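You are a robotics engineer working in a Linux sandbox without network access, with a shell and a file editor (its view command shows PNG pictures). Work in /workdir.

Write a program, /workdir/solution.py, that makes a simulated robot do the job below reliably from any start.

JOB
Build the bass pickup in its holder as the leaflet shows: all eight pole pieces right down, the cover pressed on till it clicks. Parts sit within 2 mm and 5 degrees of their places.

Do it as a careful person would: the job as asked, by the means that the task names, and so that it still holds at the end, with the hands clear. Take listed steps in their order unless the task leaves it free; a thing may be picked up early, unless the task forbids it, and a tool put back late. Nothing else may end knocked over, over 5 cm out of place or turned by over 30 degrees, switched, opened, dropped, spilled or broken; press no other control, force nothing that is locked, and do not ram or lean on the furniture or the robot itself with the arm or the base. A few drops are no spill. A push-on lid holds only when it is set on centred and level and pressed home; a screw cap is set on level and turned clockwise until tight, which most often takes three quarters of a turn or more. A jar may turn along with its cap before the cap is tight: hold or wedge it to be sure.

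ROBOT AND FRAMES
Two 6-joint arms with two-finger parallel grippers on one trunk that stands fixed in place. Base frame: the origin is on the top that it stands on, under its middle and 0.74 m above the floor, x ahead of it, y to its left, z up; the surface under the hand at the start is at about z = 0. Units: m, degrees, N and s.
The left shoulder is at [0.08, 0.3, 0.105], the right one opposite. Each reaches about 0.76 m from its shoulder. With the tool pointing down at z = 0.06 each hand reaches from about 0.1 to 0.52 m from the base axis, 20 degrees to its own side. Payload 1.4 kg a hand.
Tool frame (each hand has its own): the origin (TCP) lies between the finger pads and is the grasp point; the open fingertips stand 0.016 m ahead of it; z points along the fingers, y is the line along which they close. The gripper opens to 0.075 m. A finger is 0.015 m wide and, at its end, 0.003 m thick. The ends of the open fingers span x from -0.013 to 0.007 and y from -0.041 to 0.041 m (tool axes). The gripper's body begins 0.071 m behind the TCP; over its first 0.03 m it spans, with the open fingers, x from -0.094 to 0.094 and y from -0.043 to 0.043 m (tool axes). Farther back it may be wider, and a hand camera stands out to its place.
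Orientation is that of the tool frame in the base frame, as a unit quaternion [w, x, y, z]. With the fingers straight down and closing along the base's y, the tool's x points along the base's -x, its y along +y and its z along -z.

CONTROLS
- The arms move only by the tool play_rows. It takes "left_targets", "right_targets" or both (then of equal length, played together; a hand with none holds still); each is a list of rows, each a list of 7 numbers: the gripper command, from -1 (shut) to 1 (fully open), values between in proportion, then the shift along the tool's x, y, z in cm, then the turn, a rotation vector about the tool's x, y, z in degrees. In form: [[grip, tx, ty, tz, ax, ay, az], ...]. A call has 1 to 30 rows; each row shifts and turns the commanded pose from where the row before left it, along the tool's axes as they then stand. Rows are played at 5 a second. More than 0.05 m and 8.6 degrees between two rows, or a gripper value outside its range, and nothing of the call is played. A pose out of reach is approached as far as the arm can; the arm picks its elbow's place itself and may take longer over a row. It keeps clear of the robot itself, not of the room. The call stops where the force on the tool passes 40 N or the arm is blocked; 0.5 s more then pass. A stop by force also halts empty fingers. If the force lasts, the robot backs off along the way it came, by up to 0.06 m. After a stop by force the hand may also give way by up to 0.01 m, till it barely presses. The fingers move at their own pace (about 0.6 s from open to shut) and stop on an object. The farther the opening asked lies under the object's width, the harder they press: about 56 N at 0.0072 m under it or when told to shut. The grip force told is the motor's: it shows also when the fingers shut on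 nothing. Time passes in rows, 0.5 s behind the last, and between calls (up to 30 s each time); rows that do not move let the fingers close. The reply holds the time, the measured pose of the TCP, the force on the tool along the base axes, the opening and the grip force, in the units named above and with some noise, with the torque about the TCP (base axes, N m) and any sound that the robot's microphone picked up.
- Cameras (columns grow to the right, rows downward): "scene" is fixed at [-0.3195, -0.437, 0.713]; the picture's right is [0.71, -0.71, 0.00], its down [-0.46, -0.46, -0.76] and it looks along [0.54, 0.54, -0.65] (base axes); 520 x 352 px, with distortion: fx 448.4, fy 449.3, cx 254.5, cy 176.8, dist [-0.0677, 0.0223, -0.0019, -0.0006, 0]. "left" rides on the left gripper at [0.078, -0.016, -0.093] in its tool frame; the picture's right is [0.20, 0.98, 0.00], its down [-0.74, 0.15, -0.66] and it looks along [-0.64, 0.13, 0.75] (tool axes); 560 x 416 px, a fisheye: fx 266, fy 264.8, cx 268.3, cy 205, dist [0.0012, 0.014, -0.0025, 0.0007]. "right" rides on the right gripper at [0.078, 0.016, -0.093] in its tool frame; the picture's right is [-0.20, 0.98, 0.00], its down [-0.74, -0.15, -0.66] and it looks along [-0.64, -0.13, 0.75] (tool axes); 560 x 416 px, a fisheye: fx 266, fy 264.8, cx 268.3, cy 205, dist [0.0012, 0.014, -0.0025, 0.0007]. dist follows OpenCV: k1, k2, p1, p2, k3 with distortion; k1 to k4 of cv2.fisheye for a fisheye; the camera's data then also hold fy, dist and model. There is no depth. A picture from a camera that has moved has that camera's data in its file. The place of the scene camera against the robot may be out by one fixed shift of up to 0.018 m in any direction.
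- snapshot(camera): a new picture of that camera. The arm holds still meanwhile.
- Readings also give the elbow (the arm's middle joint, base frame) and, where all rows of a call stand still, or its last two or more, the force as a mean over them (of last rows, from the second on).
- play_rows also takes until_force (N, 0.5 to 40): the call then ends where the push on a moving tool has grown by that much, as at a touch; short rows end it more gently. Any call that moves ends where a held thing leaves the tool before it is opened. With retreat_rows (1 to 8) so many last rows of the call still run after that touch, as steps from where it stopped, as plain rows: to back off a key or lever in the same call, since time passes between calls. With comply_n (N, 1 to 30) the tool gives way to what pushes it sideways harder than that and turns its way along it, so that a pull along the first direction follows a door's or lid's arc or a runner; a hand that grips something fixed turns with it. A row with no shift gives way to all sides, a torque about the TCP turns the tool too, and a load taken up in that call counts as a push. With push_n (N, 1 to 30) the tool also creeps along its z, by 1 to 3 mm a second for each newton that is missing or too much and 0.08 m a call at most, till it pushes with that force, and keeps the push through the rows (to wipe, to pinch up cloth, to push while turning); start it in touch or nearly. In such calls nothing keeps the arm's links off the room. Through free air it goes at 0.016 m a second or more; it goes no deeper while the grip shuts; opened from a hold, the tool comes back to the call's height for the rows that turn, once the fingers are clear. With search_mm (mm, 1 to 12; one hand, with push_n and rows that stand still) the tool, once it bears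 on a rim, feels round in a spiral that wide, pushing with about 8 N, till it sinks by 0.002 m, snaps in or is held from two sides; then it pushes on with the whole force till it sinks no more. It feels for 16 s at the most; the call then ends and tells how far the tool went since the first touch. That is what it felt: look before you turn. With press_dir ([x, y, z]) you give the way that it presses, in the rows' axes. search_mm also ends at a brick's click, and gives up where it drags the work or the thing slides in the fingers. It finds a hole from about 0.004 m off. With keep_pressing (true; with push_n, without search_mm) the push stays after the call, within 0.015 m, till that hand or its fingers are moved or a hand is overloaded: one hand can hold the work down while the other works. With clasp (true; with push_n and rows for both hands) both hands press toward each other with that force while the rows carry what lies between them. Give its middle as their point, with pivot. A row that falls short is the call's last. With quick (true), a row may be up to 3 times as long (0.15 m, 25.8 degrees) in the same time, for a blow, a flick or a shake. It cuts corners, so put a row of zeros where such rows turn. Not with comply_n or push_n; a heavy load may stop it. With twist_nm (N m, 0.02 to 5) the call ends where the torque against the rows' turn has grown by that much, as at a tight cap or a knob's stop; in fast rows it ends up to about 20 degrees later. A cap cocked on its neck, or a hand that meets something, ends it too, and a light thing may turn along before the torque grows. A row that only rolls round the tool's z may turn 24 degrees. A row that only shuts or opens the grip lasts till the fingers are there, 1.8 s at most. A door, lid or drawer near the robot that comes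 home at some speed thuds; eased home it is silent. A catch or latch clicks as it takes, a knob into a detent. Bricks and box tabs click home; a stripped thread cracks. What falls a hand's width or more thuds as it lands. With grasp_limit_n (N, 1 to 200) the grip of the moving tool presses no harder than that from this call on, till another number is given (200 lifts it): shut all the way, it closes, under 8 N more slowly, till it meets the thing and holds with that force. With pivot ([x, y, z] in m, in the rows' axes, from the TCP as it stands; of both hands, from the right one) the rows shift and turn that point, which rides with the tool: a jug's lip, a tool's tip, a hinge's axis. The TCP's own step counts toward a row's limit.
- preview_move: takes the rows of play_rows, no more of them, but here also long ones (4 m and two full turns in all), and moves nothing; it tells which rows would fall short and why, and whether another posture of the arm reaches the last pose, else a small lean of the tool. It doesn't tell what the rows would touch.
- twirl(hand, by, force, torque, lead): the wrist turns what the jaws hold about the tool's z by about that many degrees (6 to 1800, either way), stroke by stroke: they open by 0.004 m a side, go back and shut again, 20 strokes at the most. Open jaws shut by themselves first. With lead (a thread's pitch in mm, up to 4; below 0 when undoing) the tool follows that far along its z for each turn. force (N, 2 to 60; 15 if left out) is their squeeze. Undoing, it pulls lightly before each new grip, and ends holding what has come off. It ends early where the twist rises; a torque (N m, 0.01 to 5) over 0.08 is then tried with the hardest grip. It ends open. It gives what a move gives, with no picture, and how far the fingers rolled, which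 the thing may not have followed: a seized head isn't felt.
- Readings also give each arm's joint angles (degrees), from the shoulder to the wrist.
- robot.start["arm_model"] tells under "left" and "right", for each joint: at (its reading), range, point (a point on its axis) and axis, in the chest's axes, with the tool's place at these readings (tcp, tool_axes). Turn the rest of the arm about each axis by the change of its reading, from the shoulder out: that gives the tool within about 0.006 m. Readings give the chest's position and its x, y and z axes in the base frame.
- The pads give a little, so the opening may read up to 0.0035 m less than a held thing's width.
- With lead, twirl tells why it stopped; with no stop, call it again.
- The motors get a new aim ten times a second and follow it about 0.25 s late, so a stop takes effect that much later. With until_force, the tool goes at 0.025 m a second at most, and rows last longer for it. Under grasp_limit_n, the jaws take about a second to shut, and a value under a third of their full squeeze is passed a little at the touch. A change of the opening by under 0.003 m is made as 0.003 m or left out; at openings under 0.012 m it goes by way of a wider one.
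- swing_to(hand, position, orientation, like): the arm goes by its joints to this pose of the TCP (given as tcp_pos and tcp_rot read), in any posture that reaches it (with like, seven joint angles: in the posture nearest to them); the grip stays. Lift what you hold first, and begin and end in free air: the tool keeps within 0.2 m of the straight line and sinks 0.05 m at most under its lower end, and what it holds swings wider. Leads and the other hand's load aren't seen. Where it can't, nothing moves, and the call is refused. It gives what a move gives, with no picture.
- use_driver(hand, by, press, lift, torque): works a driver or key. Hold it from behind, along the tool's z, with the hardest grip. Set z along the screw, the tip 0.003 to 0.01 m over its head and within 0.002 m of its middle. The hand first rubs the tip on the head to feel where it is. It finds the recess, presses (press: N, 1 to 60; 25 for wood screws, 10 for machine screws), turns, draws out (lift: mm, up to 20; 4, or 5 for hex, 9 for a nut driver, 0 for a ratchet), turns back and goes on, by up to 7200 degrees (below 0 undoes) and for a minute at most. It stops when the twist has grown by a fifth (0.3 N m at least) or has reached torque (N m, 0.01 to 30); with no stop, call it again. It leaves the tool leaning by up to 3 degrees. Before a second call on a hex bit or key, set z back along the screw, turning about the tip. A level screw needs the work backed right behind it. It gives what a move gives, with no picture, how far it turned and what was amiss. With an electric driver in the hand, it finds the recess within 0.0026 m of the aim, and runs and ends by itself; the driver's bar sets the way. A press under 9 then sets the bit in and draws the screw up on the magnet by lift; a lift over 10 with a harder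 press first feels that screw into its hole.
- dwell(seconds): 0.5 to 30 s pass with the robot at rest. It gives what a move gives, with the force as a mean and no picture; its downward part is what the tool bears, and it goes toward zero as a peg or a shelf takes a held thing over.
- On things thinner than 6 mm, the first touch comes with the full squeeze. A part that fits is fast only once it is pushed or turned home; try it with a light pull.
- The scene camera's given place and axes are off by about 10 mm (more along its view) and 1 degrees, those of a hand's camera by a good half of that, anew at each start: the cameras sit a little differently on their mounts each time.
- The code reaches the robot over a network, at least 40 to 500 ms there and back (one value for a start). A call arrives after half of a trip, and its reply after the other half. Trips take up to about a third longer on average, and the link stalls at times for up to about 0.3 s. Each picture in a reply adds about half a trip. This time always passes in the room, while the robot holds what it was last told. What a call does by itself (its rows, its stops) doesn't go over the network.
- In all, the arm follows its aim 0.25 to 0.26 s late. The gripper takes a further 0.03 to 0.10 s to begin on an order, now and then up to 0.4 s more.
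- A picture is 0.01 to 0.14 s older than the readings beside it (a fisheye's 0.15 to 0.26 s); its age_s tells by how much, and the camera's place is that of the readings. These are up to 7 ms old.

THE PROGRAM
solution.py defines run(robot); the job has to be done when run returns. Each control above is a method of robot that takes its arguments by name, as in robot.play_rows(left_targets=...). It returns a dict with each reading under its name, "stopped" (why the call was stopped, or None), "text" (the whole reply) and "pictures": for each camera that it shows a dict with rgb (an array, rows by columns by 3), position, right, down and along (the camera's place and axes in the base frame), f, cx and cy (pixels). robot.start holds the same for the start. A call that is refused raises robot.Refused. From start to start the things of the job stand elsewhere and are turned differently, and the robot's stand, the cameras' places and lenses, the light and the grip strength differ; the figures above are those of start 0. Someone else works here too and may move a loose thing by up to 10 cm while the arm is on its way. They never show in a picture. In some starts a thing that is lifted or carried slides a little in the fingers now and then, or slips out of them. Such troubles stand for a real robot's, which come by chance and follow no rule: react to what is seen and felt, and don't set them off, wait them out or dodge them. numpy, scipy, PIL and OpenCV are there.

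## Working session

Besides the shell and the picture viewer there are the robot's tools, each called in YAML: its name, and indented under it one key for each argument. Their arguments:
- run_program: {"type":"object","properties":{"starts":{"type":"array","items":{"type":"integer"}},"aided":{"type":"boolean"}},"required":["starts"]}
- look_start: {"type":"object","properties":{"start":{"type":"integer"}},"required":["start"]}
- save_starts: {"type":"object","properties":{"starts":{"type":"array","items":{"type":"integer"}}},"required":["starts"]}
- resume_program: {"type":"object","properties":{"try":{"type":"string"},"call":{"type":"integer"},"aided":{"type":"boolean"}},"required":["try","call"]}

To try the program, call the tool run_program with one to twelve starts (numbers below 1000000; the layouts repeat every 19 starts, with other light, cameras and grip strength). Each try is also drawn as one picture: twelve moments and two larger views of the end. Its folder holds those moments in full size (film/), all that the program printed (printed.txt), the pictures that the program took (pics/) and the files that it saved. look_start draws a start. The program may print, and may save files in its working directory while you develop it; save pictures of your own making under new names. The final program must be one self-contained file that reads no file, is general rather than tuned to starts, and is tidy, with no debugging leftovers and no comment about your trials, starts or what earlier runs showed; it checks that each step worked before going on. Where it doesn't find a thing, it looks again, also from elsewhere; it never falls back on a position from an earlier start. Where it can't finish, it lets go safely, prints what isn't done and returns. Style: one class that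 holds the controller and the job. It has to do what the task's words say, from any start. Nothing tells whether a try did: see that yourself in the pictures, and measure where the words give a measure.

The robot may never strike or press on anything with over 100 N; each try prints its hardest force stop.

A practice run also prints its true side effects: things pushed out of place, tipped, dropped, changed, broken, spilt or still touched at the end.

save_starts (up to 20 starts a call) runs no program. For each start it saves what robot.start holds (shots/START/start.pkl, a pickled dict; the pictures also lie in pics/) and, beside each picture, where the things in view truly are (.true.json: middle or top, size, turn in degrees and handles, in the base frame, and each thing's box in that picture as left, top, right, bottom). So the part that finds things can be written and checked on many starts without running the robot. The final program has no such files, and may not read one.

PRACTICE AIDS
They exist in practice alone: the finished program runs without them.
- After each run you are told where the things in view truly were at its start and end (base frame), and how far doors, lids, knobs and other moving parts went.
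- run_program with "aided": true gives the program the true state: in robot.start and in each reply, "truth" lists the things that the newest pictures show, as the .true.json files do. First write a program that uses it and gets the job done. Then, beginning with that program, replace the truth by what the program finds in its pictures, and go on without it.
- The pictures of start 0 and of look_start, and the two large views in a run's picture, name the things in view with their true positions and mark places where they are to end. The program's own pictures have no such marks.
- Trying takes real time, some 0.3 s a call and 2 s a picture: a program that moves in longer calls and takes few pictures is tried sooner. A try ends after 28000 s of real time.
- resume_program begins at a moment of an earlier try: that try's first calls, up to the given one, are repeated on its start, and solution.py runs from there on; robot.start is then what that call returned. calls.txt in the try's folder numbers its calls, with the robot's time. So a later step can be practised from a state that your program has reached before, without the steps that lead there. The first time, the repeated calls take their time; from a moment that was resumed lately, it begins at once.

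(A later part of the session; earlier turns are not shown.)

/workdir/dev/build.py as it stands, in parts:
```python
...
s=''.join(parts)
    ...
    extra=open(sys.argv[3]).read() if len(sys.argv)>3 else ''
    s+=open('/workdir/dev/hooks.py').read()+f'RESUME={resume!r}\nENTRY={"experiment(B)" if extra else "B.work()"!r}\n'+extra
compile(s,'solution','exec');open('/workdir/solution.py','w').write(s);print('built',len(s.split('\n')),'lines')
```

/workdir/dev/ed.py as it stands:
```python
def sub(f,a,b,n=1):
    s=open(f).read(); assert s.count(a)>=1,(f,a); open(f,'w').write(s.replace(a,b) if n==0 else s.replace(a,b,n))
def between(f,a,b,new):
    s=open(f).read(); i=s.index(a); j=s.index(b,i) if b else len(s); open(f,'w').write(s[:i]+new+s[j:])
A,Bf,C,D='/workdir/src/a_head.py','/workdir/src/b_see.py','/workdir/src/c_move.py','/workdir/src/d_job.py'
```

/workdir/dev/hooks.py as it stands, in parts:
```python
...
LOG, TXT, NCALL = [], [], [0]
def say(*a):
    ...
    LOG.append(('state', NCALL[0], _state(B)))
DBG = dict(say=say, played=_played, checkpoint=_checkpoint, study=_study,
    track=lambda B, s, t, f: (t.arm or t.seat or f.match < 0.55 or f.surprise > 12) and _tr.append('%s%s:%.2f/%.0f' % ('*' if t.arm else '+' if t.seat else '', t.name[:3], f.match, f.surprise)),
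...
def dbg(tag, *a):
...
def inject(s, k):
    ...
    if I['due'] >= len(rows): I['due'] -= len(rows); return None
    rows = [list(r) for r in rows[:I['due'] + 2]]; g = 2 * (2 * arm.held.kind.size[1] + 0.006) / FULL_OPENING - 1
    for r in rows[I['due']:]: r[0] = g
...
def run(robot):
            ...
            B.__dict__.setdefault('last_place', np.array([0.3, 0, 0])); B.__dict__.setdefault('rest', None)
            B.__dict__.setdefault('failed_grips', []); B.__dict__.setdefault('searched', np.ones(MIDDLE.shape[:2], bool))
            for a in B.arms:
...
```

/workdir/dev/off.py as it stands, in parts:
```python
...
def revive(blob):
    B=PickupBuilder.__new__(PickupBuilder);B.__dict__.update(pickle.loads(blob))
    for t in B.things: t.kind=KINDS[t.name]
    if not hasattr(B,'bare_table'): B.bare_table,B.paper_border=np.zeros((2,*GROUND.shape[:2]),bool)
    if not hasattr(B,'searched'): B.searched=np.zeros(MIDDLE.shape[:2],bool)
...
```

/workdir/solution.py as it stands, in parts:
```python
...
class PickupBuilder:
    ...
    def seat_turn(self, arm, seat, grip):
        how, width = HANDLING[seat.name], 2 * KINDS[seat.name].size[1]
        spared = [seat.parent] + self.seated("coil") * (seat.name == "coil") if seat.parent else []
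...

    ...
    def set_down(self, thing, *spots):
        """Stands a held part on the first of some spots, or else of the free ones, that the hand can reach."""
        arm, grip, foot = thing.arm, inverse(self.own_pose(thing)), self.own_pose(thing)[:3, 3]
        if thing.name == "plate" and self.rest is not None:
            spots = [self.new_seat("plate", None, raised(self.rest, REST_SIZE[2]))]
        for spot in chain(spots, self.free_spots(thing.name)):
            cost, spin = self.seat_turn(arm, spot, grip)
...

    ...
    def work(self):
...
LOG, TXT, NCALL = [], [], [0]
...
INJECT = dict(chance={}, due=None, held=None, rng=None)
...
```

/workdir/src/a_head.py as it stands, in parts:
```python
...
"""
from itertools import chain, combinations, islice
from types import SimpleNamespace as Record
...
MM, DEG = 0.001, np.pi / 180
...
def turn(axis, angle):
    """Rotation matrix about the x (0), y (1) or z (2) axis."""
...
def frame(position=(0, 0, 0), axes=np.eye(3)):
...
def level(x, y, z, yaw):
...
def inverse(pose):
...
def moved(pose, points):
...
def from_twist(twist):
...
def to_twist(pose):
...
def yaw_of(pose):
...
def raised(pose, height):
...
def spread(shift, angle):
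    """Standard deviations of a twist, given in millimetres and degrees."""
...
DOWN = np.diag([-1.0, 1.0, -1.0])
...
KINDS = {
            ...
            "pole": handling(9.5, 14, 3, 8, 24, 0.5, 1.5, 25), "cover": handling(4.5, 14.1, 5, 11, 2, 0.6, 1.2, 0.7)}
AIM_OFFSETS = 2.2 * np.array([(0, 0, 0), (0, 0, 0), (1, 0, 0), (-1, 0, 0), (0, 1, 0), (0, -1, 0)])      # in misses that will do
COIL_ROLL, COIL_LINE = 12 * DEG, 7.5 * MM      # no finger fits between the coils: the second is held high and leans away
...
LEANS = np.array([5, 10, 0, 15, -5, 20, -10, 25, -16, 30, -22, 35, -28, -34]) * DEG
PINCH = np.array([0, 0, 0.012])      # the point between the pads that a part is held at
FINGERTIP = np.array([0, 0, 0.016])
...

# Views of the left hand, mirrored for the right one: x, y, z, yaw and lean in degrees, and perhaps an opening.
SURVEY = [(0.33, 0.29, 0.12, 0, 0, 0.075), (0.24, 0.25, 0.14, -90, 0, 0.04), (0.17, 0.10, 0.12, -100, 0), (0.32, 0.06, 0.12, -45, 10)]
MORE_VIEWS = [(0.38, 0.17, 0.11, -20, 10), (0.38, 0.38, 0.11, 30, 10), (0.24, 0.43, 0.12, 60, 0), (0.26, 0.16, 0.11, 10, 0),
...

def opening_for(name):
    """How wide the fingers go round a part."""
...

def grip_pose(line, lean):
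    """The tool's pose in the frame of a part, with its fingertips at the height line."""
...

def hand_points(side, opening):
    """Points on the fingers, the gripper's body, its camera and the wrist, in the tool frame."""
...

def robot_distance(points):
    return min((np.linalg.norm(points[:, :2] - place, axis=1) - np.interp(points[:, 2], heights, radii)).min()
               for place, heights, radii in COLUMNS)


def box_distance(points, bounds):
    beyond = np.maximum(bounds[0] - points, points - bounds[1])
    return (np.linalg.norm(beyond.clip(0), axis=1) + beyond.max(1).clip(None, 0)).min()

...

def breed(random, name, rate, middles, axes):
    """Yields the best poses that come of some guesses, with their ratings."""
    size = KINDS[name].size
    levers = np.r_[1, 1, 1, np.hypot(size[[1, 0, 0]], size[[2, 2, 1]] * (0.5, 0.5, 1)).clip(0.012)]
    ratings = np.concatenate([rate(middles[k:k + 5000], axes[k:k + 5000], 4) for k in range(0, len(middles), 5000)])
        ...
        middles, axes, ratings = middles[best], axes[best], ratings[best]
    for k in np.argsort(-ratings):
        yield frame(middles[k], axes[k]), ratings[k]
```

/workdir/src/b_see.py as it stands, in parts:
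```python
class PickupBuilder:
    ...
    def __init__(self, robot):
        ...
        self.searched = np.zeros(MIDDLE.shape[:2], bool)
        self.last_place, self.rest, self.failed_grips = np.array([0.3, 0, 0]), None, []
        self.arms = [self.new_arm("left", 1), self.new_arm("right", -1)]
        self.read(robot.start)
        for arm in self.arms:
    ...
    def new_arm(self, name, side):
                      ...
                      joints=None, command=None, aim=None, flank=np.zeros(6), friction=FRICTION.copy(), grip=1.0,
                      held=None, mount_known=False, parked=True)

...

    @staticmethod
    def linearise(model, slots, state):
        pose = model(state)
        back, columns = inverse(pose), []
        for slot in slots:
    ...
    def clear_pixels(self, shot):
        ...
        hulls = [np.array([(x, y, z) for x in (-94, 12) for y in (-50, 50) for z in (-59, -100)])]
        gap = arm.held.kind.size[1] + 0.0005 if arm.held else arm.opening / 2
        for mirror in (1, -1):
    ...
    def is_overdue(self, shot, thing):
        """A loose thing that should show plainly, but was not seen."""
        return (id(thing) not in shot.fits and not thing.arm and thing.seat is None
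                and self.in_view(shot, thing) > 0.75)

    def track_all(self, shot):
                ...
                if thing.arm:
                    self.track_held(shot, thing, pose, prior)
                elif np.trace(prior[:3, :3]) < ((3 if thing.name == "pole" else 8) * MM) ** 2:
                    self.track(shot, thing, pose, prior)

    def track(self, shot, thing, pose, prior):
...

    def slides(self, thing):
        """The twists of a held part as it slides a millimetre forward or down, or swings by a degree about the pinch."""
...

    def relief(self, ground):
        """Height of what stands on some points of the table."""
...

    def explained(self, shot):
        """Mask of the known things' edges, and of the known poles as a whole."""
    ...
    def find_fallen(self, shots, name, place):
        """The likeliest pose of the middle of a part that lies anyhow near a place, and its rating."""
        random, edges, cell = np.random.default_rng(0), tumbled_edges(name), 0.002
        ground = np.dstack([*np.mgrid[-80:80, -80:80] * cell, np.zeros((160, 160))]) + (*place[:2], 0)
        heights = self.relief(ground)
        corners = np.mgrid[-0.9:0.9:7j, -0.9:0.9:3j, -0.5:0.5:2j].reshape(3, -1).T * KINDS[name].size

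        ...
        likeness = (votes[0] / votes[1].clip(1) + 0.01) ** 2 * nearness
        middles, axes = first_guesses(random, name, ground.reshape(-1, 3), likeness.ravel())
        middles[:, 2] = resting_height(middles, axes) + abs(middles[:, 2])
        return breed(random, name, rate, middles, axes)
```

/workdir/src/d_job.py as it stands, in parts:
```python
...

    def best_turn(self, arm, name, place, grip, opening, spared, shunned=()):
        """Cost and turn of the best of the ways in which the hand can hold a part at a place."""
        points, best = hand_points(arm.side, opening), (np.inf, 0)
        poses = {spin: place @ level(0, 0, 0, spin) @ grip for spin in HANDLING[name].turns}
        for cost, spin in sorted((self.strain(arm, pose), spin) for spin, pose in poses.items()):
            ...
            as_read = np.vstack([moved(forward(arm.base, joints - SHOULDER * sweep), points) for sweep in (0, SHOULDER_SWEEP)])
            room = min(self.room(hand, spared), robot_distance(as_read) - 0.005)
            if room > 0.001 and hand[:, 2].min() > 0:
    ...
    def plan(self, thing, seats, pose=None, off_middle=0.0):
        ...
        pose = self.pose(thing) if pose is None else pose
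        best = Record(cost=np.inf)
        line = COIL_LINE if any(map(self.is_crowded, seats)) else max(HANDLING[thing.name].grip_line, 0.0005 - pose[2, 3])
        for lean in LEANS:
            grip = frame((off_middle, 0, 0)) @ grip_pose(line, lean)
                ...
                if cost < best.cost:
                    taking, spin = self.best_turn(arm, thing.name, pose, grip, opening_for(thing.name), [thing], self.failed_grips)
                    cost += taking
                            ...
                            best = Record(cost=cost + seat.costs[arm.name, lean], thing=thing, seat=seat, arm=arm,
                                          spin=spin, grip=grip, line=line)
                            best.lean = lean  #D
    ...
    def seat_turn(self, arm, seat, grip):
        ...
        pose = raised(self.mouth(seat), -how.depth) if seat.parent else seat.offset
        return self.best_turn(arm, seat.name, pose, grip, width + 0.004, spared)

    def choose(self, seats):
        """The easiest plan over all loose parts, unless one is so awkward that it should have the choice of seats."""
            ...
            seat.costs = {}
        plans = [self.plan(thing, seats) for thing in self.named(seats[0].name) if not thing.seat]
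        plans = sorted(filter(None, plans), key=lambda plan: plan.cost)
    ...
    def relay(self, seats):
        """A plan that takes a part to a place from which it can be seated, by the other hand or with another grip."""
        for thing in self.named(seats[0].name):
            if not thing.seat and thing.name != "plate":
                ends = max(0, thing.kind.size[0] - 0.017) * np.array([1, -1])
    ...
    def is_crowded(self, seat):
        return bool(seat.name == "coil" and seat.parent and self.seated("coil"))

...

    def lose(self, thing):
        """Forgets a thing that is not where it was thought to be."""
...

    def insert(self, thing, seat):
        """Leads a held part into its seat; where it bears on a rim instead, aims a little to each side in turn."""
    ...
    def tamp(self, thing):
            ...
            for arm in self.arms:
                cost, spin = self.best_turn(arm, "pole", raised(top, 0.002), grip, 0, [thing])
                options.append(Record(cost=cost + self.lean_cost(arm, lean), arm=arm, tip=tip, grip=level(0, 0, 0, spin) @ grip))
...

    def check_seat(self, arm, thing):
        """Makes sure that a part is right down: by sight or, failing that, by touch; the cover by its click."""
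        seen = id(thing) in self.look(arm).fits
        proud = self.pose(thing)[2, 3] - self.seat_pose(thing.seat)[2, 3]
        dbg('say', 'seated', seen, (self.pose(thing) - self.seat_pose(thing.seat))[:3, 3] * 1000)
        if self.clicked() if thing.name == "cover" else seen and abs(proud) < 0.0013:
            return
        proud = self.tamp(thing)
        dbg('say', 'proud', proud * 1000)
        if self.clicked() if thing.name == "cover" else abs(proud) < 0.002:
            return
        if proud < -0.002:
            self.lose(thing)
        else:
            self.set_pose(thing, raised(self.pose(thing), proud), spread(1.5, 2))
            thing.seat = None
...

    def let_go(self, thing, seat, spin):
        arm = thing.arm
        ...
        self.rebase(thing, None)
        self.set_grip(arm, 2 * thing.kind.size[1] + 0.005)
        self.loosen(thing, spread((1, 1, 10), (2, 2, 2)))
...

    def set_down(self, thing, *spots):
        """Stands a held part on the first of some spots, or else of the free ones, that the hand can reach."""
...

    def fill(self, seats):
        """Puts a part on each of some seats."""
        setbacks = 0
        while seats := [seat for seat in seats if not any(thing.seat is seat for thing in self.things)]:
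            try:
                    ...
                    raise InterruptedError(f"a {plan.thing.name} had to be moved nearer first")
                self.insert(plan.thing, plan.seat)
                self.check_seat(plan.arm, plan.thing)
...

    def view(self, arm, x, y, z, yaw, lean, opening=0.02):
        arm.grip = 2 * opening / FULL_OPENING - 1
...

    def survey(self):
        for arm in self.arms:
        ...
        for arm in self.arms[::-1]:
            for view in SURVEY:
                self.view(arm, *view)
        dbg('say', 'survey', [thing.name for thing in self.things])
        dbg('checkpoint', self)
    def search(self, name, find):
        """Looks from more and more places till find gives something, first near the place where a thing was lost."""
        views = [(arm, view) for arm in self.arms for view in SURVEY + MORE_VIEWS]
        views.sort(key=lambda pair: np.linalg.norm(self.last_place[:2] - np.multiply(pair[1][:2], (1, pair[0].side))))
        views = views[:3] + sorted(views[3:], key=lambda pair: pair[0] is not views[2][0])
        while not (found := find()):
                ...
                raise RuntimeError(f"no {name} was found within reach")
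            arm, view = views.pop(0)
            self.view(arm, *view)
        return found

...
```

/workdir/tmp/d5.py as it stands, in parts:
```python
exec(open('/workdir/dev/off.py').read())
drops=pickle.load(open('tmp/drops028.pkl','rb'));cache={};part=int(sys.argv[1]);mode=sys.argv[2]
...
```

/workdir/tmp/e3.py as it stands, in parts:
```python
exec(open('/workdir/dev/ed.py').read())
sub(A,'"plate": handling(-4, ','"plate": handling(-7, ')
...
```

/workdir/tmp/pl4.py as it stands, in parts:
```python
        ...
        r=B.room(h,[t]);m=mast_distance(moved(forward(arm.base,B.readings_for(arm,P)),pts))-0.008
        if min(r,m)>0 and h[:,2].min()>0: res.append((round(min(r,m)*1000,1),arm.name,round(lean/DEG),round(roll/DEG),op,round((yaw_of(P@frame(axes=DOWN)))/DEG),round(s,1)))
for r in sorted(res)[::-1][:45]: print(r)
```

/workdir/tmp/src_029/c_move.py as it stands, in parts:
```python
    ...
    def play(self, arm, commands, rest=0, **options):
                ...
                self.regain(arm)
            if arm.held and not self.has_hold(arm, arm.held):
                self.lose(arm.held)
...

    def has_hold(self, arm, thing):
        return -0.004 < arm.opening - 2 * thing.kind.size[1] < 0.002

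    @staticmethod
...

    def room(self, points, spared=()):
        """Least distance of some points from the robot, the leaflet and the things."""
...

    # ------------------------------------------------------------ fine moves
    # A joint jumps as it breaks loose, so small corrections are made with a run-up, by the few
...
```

```bash
cd /workdir && cat > tmp/e.py <<'E'
exec(open('/workdir/dev/ed.py').read())
# ---- head
between(A,'''def breed(random''','''    size = KINDS[name].size
    levers''','''def breed(random, name, rate, middles, axes):
    """The best pose that comes of some guesses, and its rating."""
''')
sub(A,'''    for k in np.argsort(-ratings):
        yield frame(middles[k], axes[k]), ratings[k]
''','''    return frame(middles[ratings.argmax()], axes[ratings.argmax()]), ratings.max()
''')
between(A,"def opening_for(name):","def grip_pose",'''def opening_for(width):
    """How wide the fingers go round a part."""
    return min(FULL_OPENING, 1.15 * width + 0.0135)


''')
sub(A,'''def hand_points(side''','''def ways_across(name, pose):
    """Upright frames in a fallen part's middle whose y axis runs across it, each with the part's width there."""
    size = KINDS[name].size
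    first = np.arctan2(pose[2, 0], pose[2, 1]) * -1 + np.pi / 2 if name == "pole" else 0
    ways = [(pose[:3, :3] @ turn(2, first + spin)[:, 1], 2 * size[1]) for spin in HANDLING[name].turns[::2] if spin < 3.1]
    for across, width in ways + [(pose[:3, 2], size[2])] * (name == "coil"):
        if abs(across[2]) < (0.3 if name == "pole" else 0.71):
            along = np.cross(across, (0, 0, 1)) / np.hypot(*across[:2])
            yield frame(moved(pose, size * (0, 0, 0.5)), np.c_[along, across, np.cross(along, across)]), width


def overlean(grip):
    """By how much a hand with this grip would lean too far if the part stood upright."""
    return max(0, np.arccos(min(1, abs(grip[2, 2]))) - STEEPEST[0] - STEEPEST[1] * abs(grip[2, 1]))


def righted(name, grip):
    """The pose, on the table, in which a gripped part comes nearest to upright."""
    if grip[2, 2] > 0:
        flip = frame(KINDS[name].size * (0, 0, 1), turn(0, np.pi))
        return righted(name, flip @ grip) @ flip
    axis = np.cross((0, 0, 1), grip[:3, 2])
    pose = from_twist(np.r_[0, 0, 0, overlean(grip) * axis / (np.linalg.norm(axis) + 1e-9)])
    return raised(pose, -moved(pose, body_points(name))[:, 2].min())


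def hand_points(side''')
sub(A,'''PINCH = np.array''','''RESCUE_LEANS = np.array([0, 10, -10, 20, -20, 30, -30, 38, -38]) * DEG
RESCUE_LINES = np.array([-8, -6, -4, -2.5, -0.7]) * MM      # heights of the fingertips over a fallen part's middle
STEEPEST = np.array([38, 12]) * DEG      # how far a hand can lean over the table, and how much more to its side
RECOVERIES = 10
PINCH = np.array''')
# ---- seeing
sub(Bf,'''        self.last_place, self.rest, self.failed_grips = np.array([0.3, 0, 0]), None, []
''','''        self.last_place, self.rest, self.failed_grips = np.array([0.3, 0, 0]), None, []
        self.losses, self.recoveries = {name: [] for name in KINDS}, 0
''')
sub(Bf,"held=None, mount_known","held=None, width=0.0, mount_known")
sub(Bf,"gap = arm.held.kind.size[1] + 0.0005 if arm.held else arm.opening / 2","gap = arm.width / 2 + 0.0005 if arm.held else arm.opening / 2")
sub(Bf,'''        return (id(thing) not in shot.fits and not thing.arm and thing.seat is None
''','''        return (id(thing) not in shot.fits and not thing.arm and thing.seat is None and not thing.fallen
''')
sub(Bf,'''                    self.track_held(shot, thing, pose, prior)
''','''                    self.track_held(shot, thing, pose, prior)
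                elif thing.fallen:
                    self.track_fallen(shot, thing, pose, prior)
''')
sub(Bf,'''    def slides(self, thing):''','''    def track_fallen(self, shot, thing, pose, prior):
        edges = self.visible_edges(shot, thing.name, pose, thing)[0]
        edges[:, COLOUR] = ANY
        fit = fit_edges(shot, pose, edges, prior)
        fit.surprise = surprise(pose, prior, fit)  #D
        dbg('say', 'fallen fit', fit.match, fit.surprise, to_twist(inverse(pose) @ fit.pose) / spread(1, 1))
        if fit.match > 0.6 and surprise(pose, prior, fit) < 16:
            self.accept(shot, thing, fit)

    def slides(self, thing):''')
sub(Bf,'''        """The likeliest pose of the middle of a part that lies anyhow near a place, and its rating."""''',
 '''        """The pose of a part that lies anyhow near a place; None if none is made out."""''')
sub(Bf,'''        heights = self.relief(ground)
''','''        heights, off_limits = self.relief(ground), self.fixture_distance(ground.reshape(-1, 3)) < 0.005
        heights[off_limits.reshape(heights.shape)] = 1
''')
sub(Bf,'''        middles, axes = first_guesses(random, name, ground.reshape(-1, 3), likeness.ravel())
''','''        middles, axes = first_guesses(random, name, ground.reshape(-1, 3), likeness.ravel() * ~off_limits)
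''')
sub(Bf,'''        return breed(random, name, rate, middles, axes)
''','''        pose, rating = breed(random, name, rate, middles, axes)
        dbg('fallen', self, name, pose, rating)
        pose[2, 3] = max(pose[2, 3], resting_height(pose[None, :3, 3], pose[None, :3, :3])[0])
        return pose @ frame(KINDS[name].size * (0, 0, -0.5)) if rating > (0.52 if name == "pole" else 0.66) else None
''')
between(Bf,"    def relief(self","    def explained",'''    def solids(self, spared=()):
        """Pose and bounds of each box that fills the plate's rest or a thing on the table, and whether it stands for a cylinder."""
        boxes = [] if self.rest is None else [(self.rest, np.array([REST_SIZE * (-1, -1, 0), REST_SIZE]), False)]
        for thing in self.things:
            if not thing.arm and not any(thing is other for other in spared):
                pose, size = self.own_pose(thing), thing.kind.size
                boxes += [(pose, bounds, thing.name == "pole") for bounds in [np.array([size * (-1, -1, 0), size]), *thing.kind.boxes]]
        return boxes

    def relief(self, ground):
        """Height of what stands on some points of the table."""
        heights = np.zeros(ground.shape[:-1])
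        for pose, bounds, _ in self.solids():
            local = moved(inverse(pose), ground)[..., :2]
            inside = ((local > bounds[0, :2] + MM) & (local < bounds[1, :2] - MM)).all(-1)
            heights[inside] = heights[inside].clip(pose[2, 3] + bounds[1, 2])
        return heights

''')
sub(A,'''def robot_distance(points):
    return min((np.linalg.norm(points[:, :2] - place, axis=1) - np.interp(points[:, 2], heights, radii)).min()
               for place, heights, radii in COLUMNS)
''','''def robot_distance(points):
    return np.min([np.linalg.norm(points[:, :2] - place, axis=1) - np.interp(points[:, 2], heights, radii)
                   for place, heights, radii in COLUMNS], axis=0)
''')
sub(A,"return (np.linalg.norm(beyond.clip(0), axis=1) + beyond.max(1).clip(None, 0)).min()","return np.linalg.norm(beyond.clip(0), axis=1) + beyond.max(1).clip(None, 0)")
# ---- moving
between(C,"    def room(self","    # ------------------------------------------------------------ fine moves",'''    def fixture_distance(self, points):
        """How far some points are from the robot and the leaflet."""
        gaps = robot_distance(points) - 0.003
        if not self.leaflet:
            return gaps
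        pose, half = self.leaflet
        sheet = np.array([(0, -half, 0), (0.2, half, LEAFLET_HEIGHT / np.cos(LEAFLET_LEAN))])
        return np.minimum(gaps, box_distance(moved(inverse(pose @ frame(axes=turn(1, LEAFLET_LEAN))), points), sheet) - 0.005)

    def room(self, points, spared=()):
        """Least distance of some points from the robot, the leaflet and the things."""
        gap, low = self.fixture_distance(points).min(), points[points[:, 2] < 0.075]
        for pose, bounds, is_round in self.solids(spared) if len(low) else ():
            local = moved(inverse(pose), low)
            if is_round:
                local = np.c_[np.hypot(local[:, 0], local[:, 1]), np.zeros(len(low)), local[:, 2]]
            gap = min(gap, box_distance(local, bounds).min())
        return gap

''')
sub(C,"if arm.held and not self.has_hold(arm, arm.held):","if arm.held and not self.has_hold(arm):")
sub(C,'''    def has_hold(self, arm, thing):
        return -0.004 < arm.opening - 2 * thing.kind.size[1] < 0.002
''','''    @staticmethod
    def has_hold(arm):
        return -0.004 < arm.opening - arm.width < 0.002
''')
# ---- job
sub(D,"robot_distance(as_read) - 0.005","robot_distance(as_read).min() - 0.005")
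sub(D,'''    def best_turn(self, arm, name, place, grip, opening, spared, shunned=()):
        """Cost and turn of the best of the ways in which the hand can hold a part at a place."""''','''    def best_turn(self, arm, turns, place, grip, opening, spared, shunned=()):
        """Cost and turn of the best of the ways in which the hand can hold a part at a place."""''')
sub(D,"grip for spin in HANDLING[name].turns}","grip for spin in turns}")
sub(D,'''        best = Record(cost=np.inf)
        line = COIL_LINE if any(map(self.is_crowded, seats)) else max(HANDLING[thing.name].grip_line, 0.0005 - pose[2, 3])
''','''        how, width, best = HANDLING[thing.name], 2 * thing.kind.size[1], Record(cost=np.inf)
        line = COIL_LINE if any(map(self.is_crowded, seats)) else max(how.grip_line, 0.0005 - pose[2, 3])
''')
sub(D,"self.best_turn(arm, thing.name, pose, grip, opening_for(thing.name), [thing]","self.best_turn(arm, how.turns, pose, grip, opening_for(width), [thing]")
sub(D,"spin=spin, grip=grip, line=line)","grip=level(0, 0, 0, spin) @ grip, spin=spin, width=width, depth=thing.kind.size[2] - line)")
sub(D,"self.best_turn(arm, seat.name, pose, grip,","self.best_turn(arm, how.turns, pose, grip,")
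sub(D,'''self.best_turn(arm, "pole", raised(top''','''self.best_turn(arm, ANY_TURN, raised(top''')
sub(A,'''AIM_OFFSETS = ''','''HALF_TURNS, ANY_TURN = HANDLING["plate"].turns, HANDLING["pole"].turns
AIM_OFFSETS = ''')
sub(D,"for thing in self.named(seats[0].name) if not thing.seat]","for thing in self.standing(seats[0].name)]")
sub(D,'''        for thing in self.named(seats[0].name):
            if not thing.seat and thing.name != "plate":''','''        for thing in self.standing(seats[0].name):
            if thing.name != "plate":''')
sub(D,'''    def choose(self, seats):''','''    def standing(self, name):
        return [thing for thing in self.named(name) if not thing.seat and not thing.fallen]

    def choose(self, seats):''')
sub(D,'''    @staticmethod
    def new_seat(''','''    def rescue(self, thing, seats):
        """A plan that takes a fallen part: the plate to its seat, any other to be stood up on the table."""
        pose, best = self.pose(thing), Record(cost=np.inf)
        shifts = {0, *max(0, thing.kind.size[0] - 0.025) * np.array([1, -1])}
        for (place, width), line, lean, shift in product(ways_across(thing.name, pose), RESCUE_LINES, RESCUE_LEANS, shifts):
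            hold = frame((shift, 0, 0)) @ grip_pose(line, lean)
            for arm, spin in product(self.arms, HALF_TURNS):
                grip = inverse(pose) @ place @ level(0, 0, 0, spin) @ hold
                cost = 500 * (line - RESCUE_LINES[0]) + 40 * abs(shift) + 3 * lean ** 2 + min(overlean(grip) / (8 * DEG), 3) ** 2
                if cost < best.cost:
                    cost += self.best_turn(arm, [spin], place, hold, opening_for(width), [thing], self.failed_grips)[0]
                if cost < best.cost and thing.name == "plate":
                    cost += self.seat_turn(arm, seats[0], grip)[0]
                if cost < best.cost:
                    top = moved(inverse(place) @ pose, body_points(thing.name))[:, 2].max()
                    best = Record(cost=cost, thing=thing, seat=seats[0] if thing.name == "plate" else None, arm=arm,
                                  grip=grip, spin=0, width=width, depth=top - line)
                    best.lean, best.line = lean, line  #D
        dbg('say', 'rescue', best.cost, getattr(best, 'line', 0) * 1000)
        return best if best.cost < np.inf else None

    @staticmethod
    def new_seat(''')
sub(D,'''        return bool(seat.name == "coil" and''','''        return bool(seat and seat.name == "coil" and''')
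between(D,"    def lose(self","    def insert(",'''    def forget(self, thing):
        if thing.arm:
            thing.arm.held = None
        self.things = [other for other in self.things if other is not thing]

    def lose(self, thing):
        """Forgets a thing that is not where it was thought to be, and notes where to look for it."""
        self.last_place = moved(self.pose(thing), thing.kind.size * (0, 0, 0.5))
        self.losses[thing.name].append(self.last_place)
        self.forget(thing)

    def reach_round(self, plan, goal):
        """Brings the open fingers down to goal, past the top of a part; tells whether they got there."""
        arm, name = plan.arm, plan.thing.name
        entering = moved(inverse(goal) @ self.tool_at(arm, self.over(arm, goal, plan.depth + 0.002)), FINGERTIP)
        # Near the stand the shoulder alone would come down too aslant and land a finger on the part.
        straight = (opening_for(plan.width) - plan.width) / 2 - abs(entering[1]) < 0.0042
        stop = frame(-goal[:3, 2] * plan.depth * straight) @ goal
        self.go_to(arm, self.over(arm, stop, plan.depth - stop[2, 3] + goal[2, 3] + HOVER))
        if self.settle(arm, stop, PINCH, spread(1.0, (1.5, 1.5, 10 if name == "pole" and not plan.thing.fallen else 2)), 0) > 4.5:
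            raise InterruptedError(f"the fingers cannot be lined up with the {name}")
        if straight:
            self.go_to(arm, self.over(arm, goal, 0))
            dbg('say', 'straight down', self.on_arrival(arm, goal, PINCH)[1] / spread(1, 1), self.height_over(arm, goal, PINCH) * 1000)
        tolerance = 0.001 if self.is_crowded(plan.seat) or plan.thing.fallen else 0.0017
        return abs(self.height_over(arm, goal, PINCH)) < tolerance or self.lower(arm, goal, PINCH, tolerance)

    def take(self, plan):
        thing, arm, opening = plan.thing, plan.arm, opening_for(plan.width)

        def goal():
            return self.pose(thing) @ plan.grip
        arm.grip, arm.width, planned = 2 * opening / FULL_OPENING - 1, plan.width, goal()
        self.failed_grips.append(planned)
        self.travel(arm, self.above(arm, planned, 0.045))
        if id(thing) not in self.look(arm).fits and not thing.fallen:
            self.lose(thing)
            raise InterruptedError(f"the {thing.name} is gone")
        if (np.linalg.norm(goal()[:3, 3] - planned[:3, 3]) > 0.012
                or self.room(moved(goal(), hand_points(arm.side, opening)), [thing]) < 0.0005):
            raise InterruptedError(f"the {thing.name} needs another grip")
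        if not self.reach_round(plan, goal()) and not thing.fallen:
            self.loosen(thing, spread((2, 2, 0), (0, 0, 2)))
            raise InterruptedError(f"the fingers did not get round the {thing.name}")
        dbg('say', 'lowered, left', self.height_over(arm, goal(), PINCH) * 1000)
        self.set_grip(arm, 0, grasp_limit_n=200 if thing.name == "cover" else 40)
        if not self.has_hold(arm):
            self.set_grip(arm, opening)
            self.lose(thing)
            raise InterruptedError(f"the fingers missed the {thing.name}")
        if thing.name == "plate" and self.rest is None and self.pose(thing)[2, 3] > 0.01 and not thing.fallen:
            self.rest = level(*self.pose(thing)[:2, 3], 0, yaw_of(self.pose(thing)))
        if plan.seat:
            self.note_grip(plan)
        else:
            self.rebase(thing, arm)
        self.rise(arm, 0.015)
        if planned[2, 3] > 0.018 and thing.name == "pole":
            for other in self.named("block") + [pole for pole in self.standing("pole") if not pole.arm and self.pose(pole)[2, 3] > 0.002]:
                self.loosen(other, spread((1, 1, 0), (0, 0, 0.7 * (other.name == "block"))))

    def note_grip(self, plan):
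        """The fingers have lined a part up between them."""
        thing, arm = plan.thing, plan.arm
        across = (inverse(self.pose(thing)) @ self.tool(arm))[:3, 1]
        spin = np.arctan2(-across[0], across[1])
        self.rebase(thing, arm, spin if thing.name == "pole" else np.pi * round(spin / np.pi))
        held, thing.fallen = self.own_pose(thing), False
        dbg('say', 'in hand', held[:3, 3] * 1000, to_twist(DOWN4 @ held)[3:] / DEG, 'opening', arm.opening)
        aligned = frame(held[:3, 3] * (1, 0, 1), turn(1, np.arctan2(held[0, 2], held[2, 2])))
        self.loosen(thing, spread((0.3, 5, 0.3), (5, 0.5, 5)))
        self.pin(thing, aligned, spread((1e3, 0.25, 1e3), (0.3, 1e3, 0.3)))

''')
sub(D,"DOWN4","frame(axes=DOWN)")
sub(D," spin=spin, width=width"," width=width")
sub(D," spin=0, width=width"," width=width")
between(D,"    def check_seat(self","    def let_go",'''    def check_seat(self, arm, thing):
        """Makes sure that a part is right down: by sight or, failing that, by touch; the cover by its click."""
        seen = id(thing) in self.look(arm).fits
        proud = self.pose(thing)[2, 3] - self.seat_pose(thing.seat)[2, 3]
        dbg('say', 'seated', seen, (self.pose(thing) - self.seat_pose(thing.seat))[:3, 3] * 1000)
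        if not (self.clicked() if thing.name == "cover" else seen and abs(proud) < 0.0013) and not self.feels_seated(thing):
            self.lose(thing)
            raise InterruptedError(f"the {thing.name} is not right down in its seat")

    def feels_seated(self, thing):
        proud = self.tamp(thing)
        dbg('say', 'proud', proud * 1000)
        return self.clicked() if thing.name == "cover" else abs(proud) < 0.002

''')
sub(D,"self.set_grip(arm, 2 * thing.kind.size[1] + 0.005)","self.set_grip(arm, arm.width + 0.005 if seat.parent else opening_for(arm.width))")
between(D,"    def set_down(self","    def fill(",'''    def tip_off(self, thing):
        """Lets a leaning part tip onto its foot and draws the fingers out from under it."""
        arm = thing.arm
        self.ease(arm)
        self.lose(thing)
        self.set_grip(arm, arm.width + 0.006)
        self.go_to(arm, self.over(arm, self.tool(arm) @ frame((0, 0, -0.035)), 0))

    def set_down(self, thing, *spots):
        """Stands a held part on the first of some spots, or else of the free ones, that the hand can reach."""
        arm, foot = thing.arm, self.own_pose(thing)[:3, 3]
        grip = righted(thing.name, inverse(self.own_pose(thing))) @ inverse(self.own_pose(thing))
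        if thing.name == "plate" and self.rest is not None:
            spots = [self.new_seat("plate", None, raised(self.rest, REST_SIZE[2]))]
        for spot in chain(spots, self.free_spots(thing.name)):
            cost, spin = self.seat_turn(arm, spot, grip)
            if cost < np.inf:
                goal = spot.offset @ level(0, 0, 0, spin) @ grip
                self.travel(arm, self.over(arm, goal, 0.01))
                self.touch(arm, goal, foot)
                self.press(arm, foot, 4)
                dbg('say', 'set down: height', self.height_over(arm, goal, foot) * 1000, 'tilt', np.arccos(abs(self.pose(thing)[2, 2])) / DEG, spot.offset[:2, 3], cost)
                if thing.fallen:
                    return self.tip_off(thing)
                self.let_go(thing, spot, spin)
                return self.look(arm)
        raise RuntimeError(f"there is no free place for the {thing.name}")

    def recover(self, seats):
        """Looks for a part where it was lost; it may stand, lie anyhow, or have dropped into a seat."""
        name, shots, self.recoveries = seats[0].name, [], self.recoveries + 1
        place, known = self.losses[name].pop(), len(self.named(name))
        for arm, pose in self.views_of(place):
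            shots.append(self.view(arm, pose))
            if len(self.named(name)) > known:
                return
        pose = self.find_fallen(shots, name, place)
        thing = self.add_thing(name, frame(place))
        if pose is not None:
            self.set_pose(thing, pose, spread(1.5, (4, 4, 0.01 if name == "pole" else 3)))
            thing.fallen, place = True, pose[:3, 3]
            if self.rescue(thing, seats):
                return
        seat = min(seats, key=lambda seat: np.linalg.norm(self.seat_pose(seat)[:2, 3] - place[:2]))
        if np.linalg.norm(self.seat_pose(seat)[:2, 3] - place[:2]) < (0.02 if pose is None else 0.005):
            self.set_pose(thing, self.seat_pose(seat), spread(1, 1))
            thing.seat, thing.fallen, self.heard = seat, False, ""
            if not self.feels_seated(thing):
                self.forget(thing)
        elif pose is None:
            self.forget(thing)

    def next_plan(self, seats):
        """Fallen parts come first, since they may lie in the way."""
        rescues = (self.rescue(thing, seats) for thing in self.named(seats[0].name) if thing.fallen)
        return next(filter(None, rescues), None) or self.choose(seats) or self.relay(seats)

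''')
between(D,"        setbacks = 0\n        while seats","                self.insert(",'''        name, setbacks = seats[0].name, 0
        while seats := [seat for seat in seats if not any(thing.seat is seat for thing in self.things)]:
            try:
                for arm in self.arms:
                    if arm.held:
                        self.set_down(arm.held)
                if self.losses[name] and len(self.named(name)) < KINDS[name].count and self.recoveries < RECOVERIES:
                    self.recover(seats)
                    continue
                plan = self.search(name, lambda: self.next_plan(seats))
                dbg('say', '=== fill', plan.thing.name, plan.arm.name, 'lean', plan.lean / DEG, 'cost', plan.cost, self.pose(plan.thing)[:3, 3], plan.seat and self.seat_pose(plan.seat)[:3, 3])
                self.heard = ""
                self.take(plan)
                if not plan.seat or not plan.seat.parent:
                    self.set_down(plan.thing, *filter(None, [plan.seat]))
                    raise InterruptedError(f"a {name} had to be set down elsewhere first")
''')
between(D,"    def view(self","    def survey",'''    def view(self, arm, pose, opening=0.02):
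        arm.grip = 2 * opening / FULL_OPENING - 1
        try:
            self.travel(arm, backward(arm.base, pose))
        except InterruptedError as setback:
            print(f"Looking from where the hand has got to: {setback}.")
        return self.look(arm)

    def lookouts(self, place):
        """The hands and poses from which the table is searched, nearest to a place first."""
        views = [(arm, lookout(arm.side, *view)) for arm in self.arms for view in SURVEY + MORE_VIEWS]
        return sorted(views, key=lambda view: np.linalg.norm(view[1][:2, 3] - place[:2]))

    def views_of(self, place):
        """A view from right over a place, if there is one, and three from near by."""
        spot, hover = frame((*place[:2], 0)), hand_pose((0.02, 0, 0.115), 0, 5 * DEG)
        options = [(*self.best_turn(arm, ANY_TURN, spot, hover, 0.02, []), arm) for arm in self.arms]
        cost, spin, arm = min(options, key=lambda option: option[0] + option[2].parked)
        views = [(arm, spot @ level(0, 0, 0, spin) @ hover)] if cost < np.inf else []
        return views + sorted(self.lookouts(place)[:3], key=lambda view: view[0] is not arm)

''')
sub(D,'''            for view in SURVEY:
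                self.view(arm, *view)
''','''            for view, opening in zip(SURVEY, (FULL_OPENING, 0.04, 0.02, 0.02)):
                self.view(arm, lookout(arm.side, *view), opening)
''')
between(D,"        views = [(arm, view) for arm in self.arms for view in SURVEY + MORE_VIEWS]\n        views.sort","        views = views[:3]",'''        views = self.lookouts(self.last_place)
''')
sub(D,'''            arm, view = views.pop(0)
            self.view(arm, *view)
''','''            self.view(*views.pop(0))
''')
sub(A,"x, y, z, yaw and lean in degrees, and perhaps an opening.","x, y, z, then yaw and lean in degrees.")
sub(A,"(0.33, 0.29, 0.12, 0, 0, 0.075), (0.24, 0.25, 0.14, -90, 0, 0.04)","(0.33, 0.29, 0.12, 0, 0), (0.24, 0.25, 0.14, -90, 0)")
sub(A,"def opening_for(",'''def lookout(side, x, y, z, yaw, lean):
    return hand_pose((x, y * side, z), yaw * DEG * side, lean * DEG)


def opening_for(''')
sub(A,"import chain, combinations, islice","import chain, combinations, islice, product")
sub(A,"first = np.arctan2(pose[2, 0], pose[2, 1]) * -1 + np.pi / 2 if","first = np.arctan2(pose[2, 1], pose[2, 0]) if")
sub('/workdir/dev/hooks.py',"B.__dict__.setdefault('failed_grips', []);","B.__dict__.setdefault('losses', {n: [] for n in KINDS}); B.__dict__.setdefault('recoveries', 0); [t.__dict__.setdefault('fallen', False) for t in B.things]; B.__dict__.setdefault('failed_grips', []);")
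sub('/workdir/dev/hooks.py',"DBG = dict(say=say,","""def _fallen(B, name, P, rating):
    tr = [u for l in LOG if l[0] == 'call' and l[1] > NCALL[0] - 9 for u in l[4].get('truth') or [] if name[-4:] in u['name'] and 'rest' not in u['name'] and 'block' not in u['name']]
    u = min(tr[::-1], key=lambda u: np.linalg.norm(u['centre'] - P[:3, 3])) if tr else None
    say('FALLEN', name, rating, P[:3, 3] * 1000, 'tilt %.0f' % (np.arccos(abs(P[2, 2])) / DEG), u and 'err %s true tilt %s' % ((P[:3, 3] - u['centre']) * 1000, u['tilt']))
DBG = dict(fallen=_fallen, say=say,""")
sub('/workdir/dev/hooks.py',"g = 2 * (2 * arm.held.kind.size[1] + 0.006)","g = 2 * (arm.width + 0.006)")
sub('/workdir/dev/off.py',"    for t in B.things: t.kind=KINDS[t.name]\n","    for t in B.things: t.kind=KINDS[t.name];t.__dict__.setdefault('fallen',False)\n    B.__dict__.setdefault('losses',{n:[] for n in KINDS})\n    for a in B.arms: a.__dict__.setdefault('width',2*a.held.kind.size[1] if a.held else 0)\n")
E
python3 tmp/e.py && python3 - <<'E'
exec(open('/workdir/dev/off.py').read())
# geometry checks
for name,P in (('pole',frame((0.3,0.1,0.00475),turn(2,0.4)@turn(0,np.pi/2)@turn(2,1.1))),('coil',frame((0.3,0.1,0.011),turn(2,0.4)@turn(0,np.pi/2))),('pole',frame((0.3,0.1,0.02),turn(2,0.4)@turn(0,0.2)))):
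    for place,w in ways_across(name,P):
        for lean in (-38,0,38):
            g=inverse(P)@place@grip_pose(-0.004,lean*DEG);r=righted(name,g)
            print(name,'across z %.2f'%place[2,1],w,lean,'over %.0f'%(overlean(g)/DEG),'part tilt %.0f tool tilt %.0f'%(np.arccos(abs(r[2,2]))/DEG,np.arccos(-(r@g)[2,2])/DEG),'hand min z %.1f'%(moved(r@g,hand_points(1,w+.004))[:,2].min()*1000))
        break
E
```

```text
pole across z -0.00 0.0095 -38 over 14 part tilt 14 tool tilt 38 hand min z 4.7
pole across z -0.00 0.0095 0 over 52 part tilt 52 tool tilt 38 hand min z 5.6
pole across z -0.00 0.0095 38 over 14 part tilt 14 tool tilt 38 hand min z 6.6
coil across z 0.00 0.014 -38 over 40 part tilt 40 tool tilt 50 hand min z 18.0
coil across z 0.00 0.014 0 over 40 part tilt 40 tool tilt 50 hand min z 0.7
coil across z 0.00 0.014 38 over 40 part tilt 40 tool tilt 50 hand min z 18.7
pole across z 0.00 0.0095 -38 over 11 part tilt 11 tool tilt 38 hand min z 7.2
pole across z 0.00 0.0095 0 over 0 part tilt 0 tool tilt 11 hand min z 5.7
pole across z 0.00 0.0095 38 over 0 part tilt 0 tool tilt 27 hand min z 7.2
```

```bash
cd /workdir && cat > tmp/e.py <<'E'
exec(open('/workdir/dev/ed.py').read())
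between(A,"def righted(","def hand_points",'''def righted(name, grip, hand):
    """The pose, on the table, in which a gripped part comes nearest to upright; hand holds points in the tool frame."""
    if grip[2, 2] > 0:
        flip = frame(KINDS[name].size * (0, 0, 1), turn(0, np.pi))
        return righted(name, flip @ grip, hand) @ flip
    axis = np.cross((0, 0, 1), grip[:3, 2])
    pose = from_twist(np.r_[0, 0, 0, overlean(grip) * axis / (np.linalg.norm(axis) + 1e-9)])
    return raised(pose, -min(moved(pose, body_points(name))[:, 2].min(), moved(pose @ grip, hand)[:, 2].min() - 0.0002))


''')
sub(D,'''        arm, foot = thing.arm, self.own_pose(thing)[:3, 3]
        grip = righted(thing.name, inverse(self.own_pose(thing))) @ inverse(self.own_pose(thing))
''','''        arm, grip, foot = thing.arm, inverse(self.own_pose(thing)), self.own_pose(thing)[:3, 3]
        if thing.fallen:
            grip, foot = righted(thing.name, grip, hand_points(arm.side, arm.width + 0.004)) @ grip, PINCH
''')
sub(D,"how, width = HANDLING[seat.name], 2 * KINDS[seat.name].size[1]","how, width = HANDLING[seat.name], arm.width if arm.held else 2 * KINDS[seat.name].size[1]")
E
python3 tmp/e.py; cat > tmp/x6.py <<'E'
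def experiment(B):
    n=lambda: sum('INJECTED' in l for l in TXT)
    INJECT['chance']={k:(lambda B,p=p: p*(n()<3)) for k,p in dict(plate=0.35,coil=0.3,pole=0.15,cover=0.5).items()}
    B.work()
E
cat > dev/stat.py <<'E'
import sys,glob,re,collections
for d in sorted(glob.glob('/workdir/runs/%s_start*'%sys.argv[1]),key=lambda s:int(s.split('start')[1])):
    try: L=open(d+'/log.txt').read().split('\n')
    except Exception: print(d,'no log');continue
    out=[];cur=None
    for l in L:
        if '=== fill' in l: w=l.split();cur=[w[3][:3]+w[4][0].upper(),0,''];out.append(cur)
        elif 'touch: depth' in l: cur[1]+=1
        elif 'INJECTED' in l: cur[2]+='~INJ'
        elif 'FALLEN' in l: cur=['\n    F%s'%re.sub(' +',' ',l.replace('FALLEN','')),1,''];out.append(cur)
        elif 'SETBACK' in l: cur[2]+='<%s %s>'%(l.split()[0],l.split('SETBACK')[1].strip().replace('a part slipped out of the fingers','slip').replace('had to be set down elsewhere first','set down'))
        elif ' tamp ' in l: cur[2]+='T'
        elif ' proud ' in l: cur[2]+='(%.1f)'%float(l.split()[-1])
        elif 'pressed: ' in l and 'depth' not in l: cur[2]=re.sub(r'@\d+$','',cur[2])+'@'+l.split()[2]
        elif '>>' in l and 'snap' not in l and cur: cur[2]+='{%s %s}'%(l.split()[0],l.split('>>')[1][:30])
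        elif 'GIVE UP' in l or 'Traceback' in l or 'LOST' in l: out.append(['!!'+l.split()[0]+l[l.find('LOST'):] if 'LOST' in l else '!!'+l,1,''])
    print(d.split('_start')[1],' '.join(o[0]+('' if o[1]<=1 else 'x%d'%o[1])+o[2] for o in out),L[-2].split('cpu')[-1])
E
python3 dev/build.py dev - tmp/x6.py && python3 -m pyflakes solution.py 2>/dev/null | head; (python3 tmp/pl3.py 0 2>&1 | head -2 | cut -c1-150)
```

```text
built 2103 lines
Traceback (most recent call last):
  File "/workdir/tmp/pl3.py", line 19, in <module>
```

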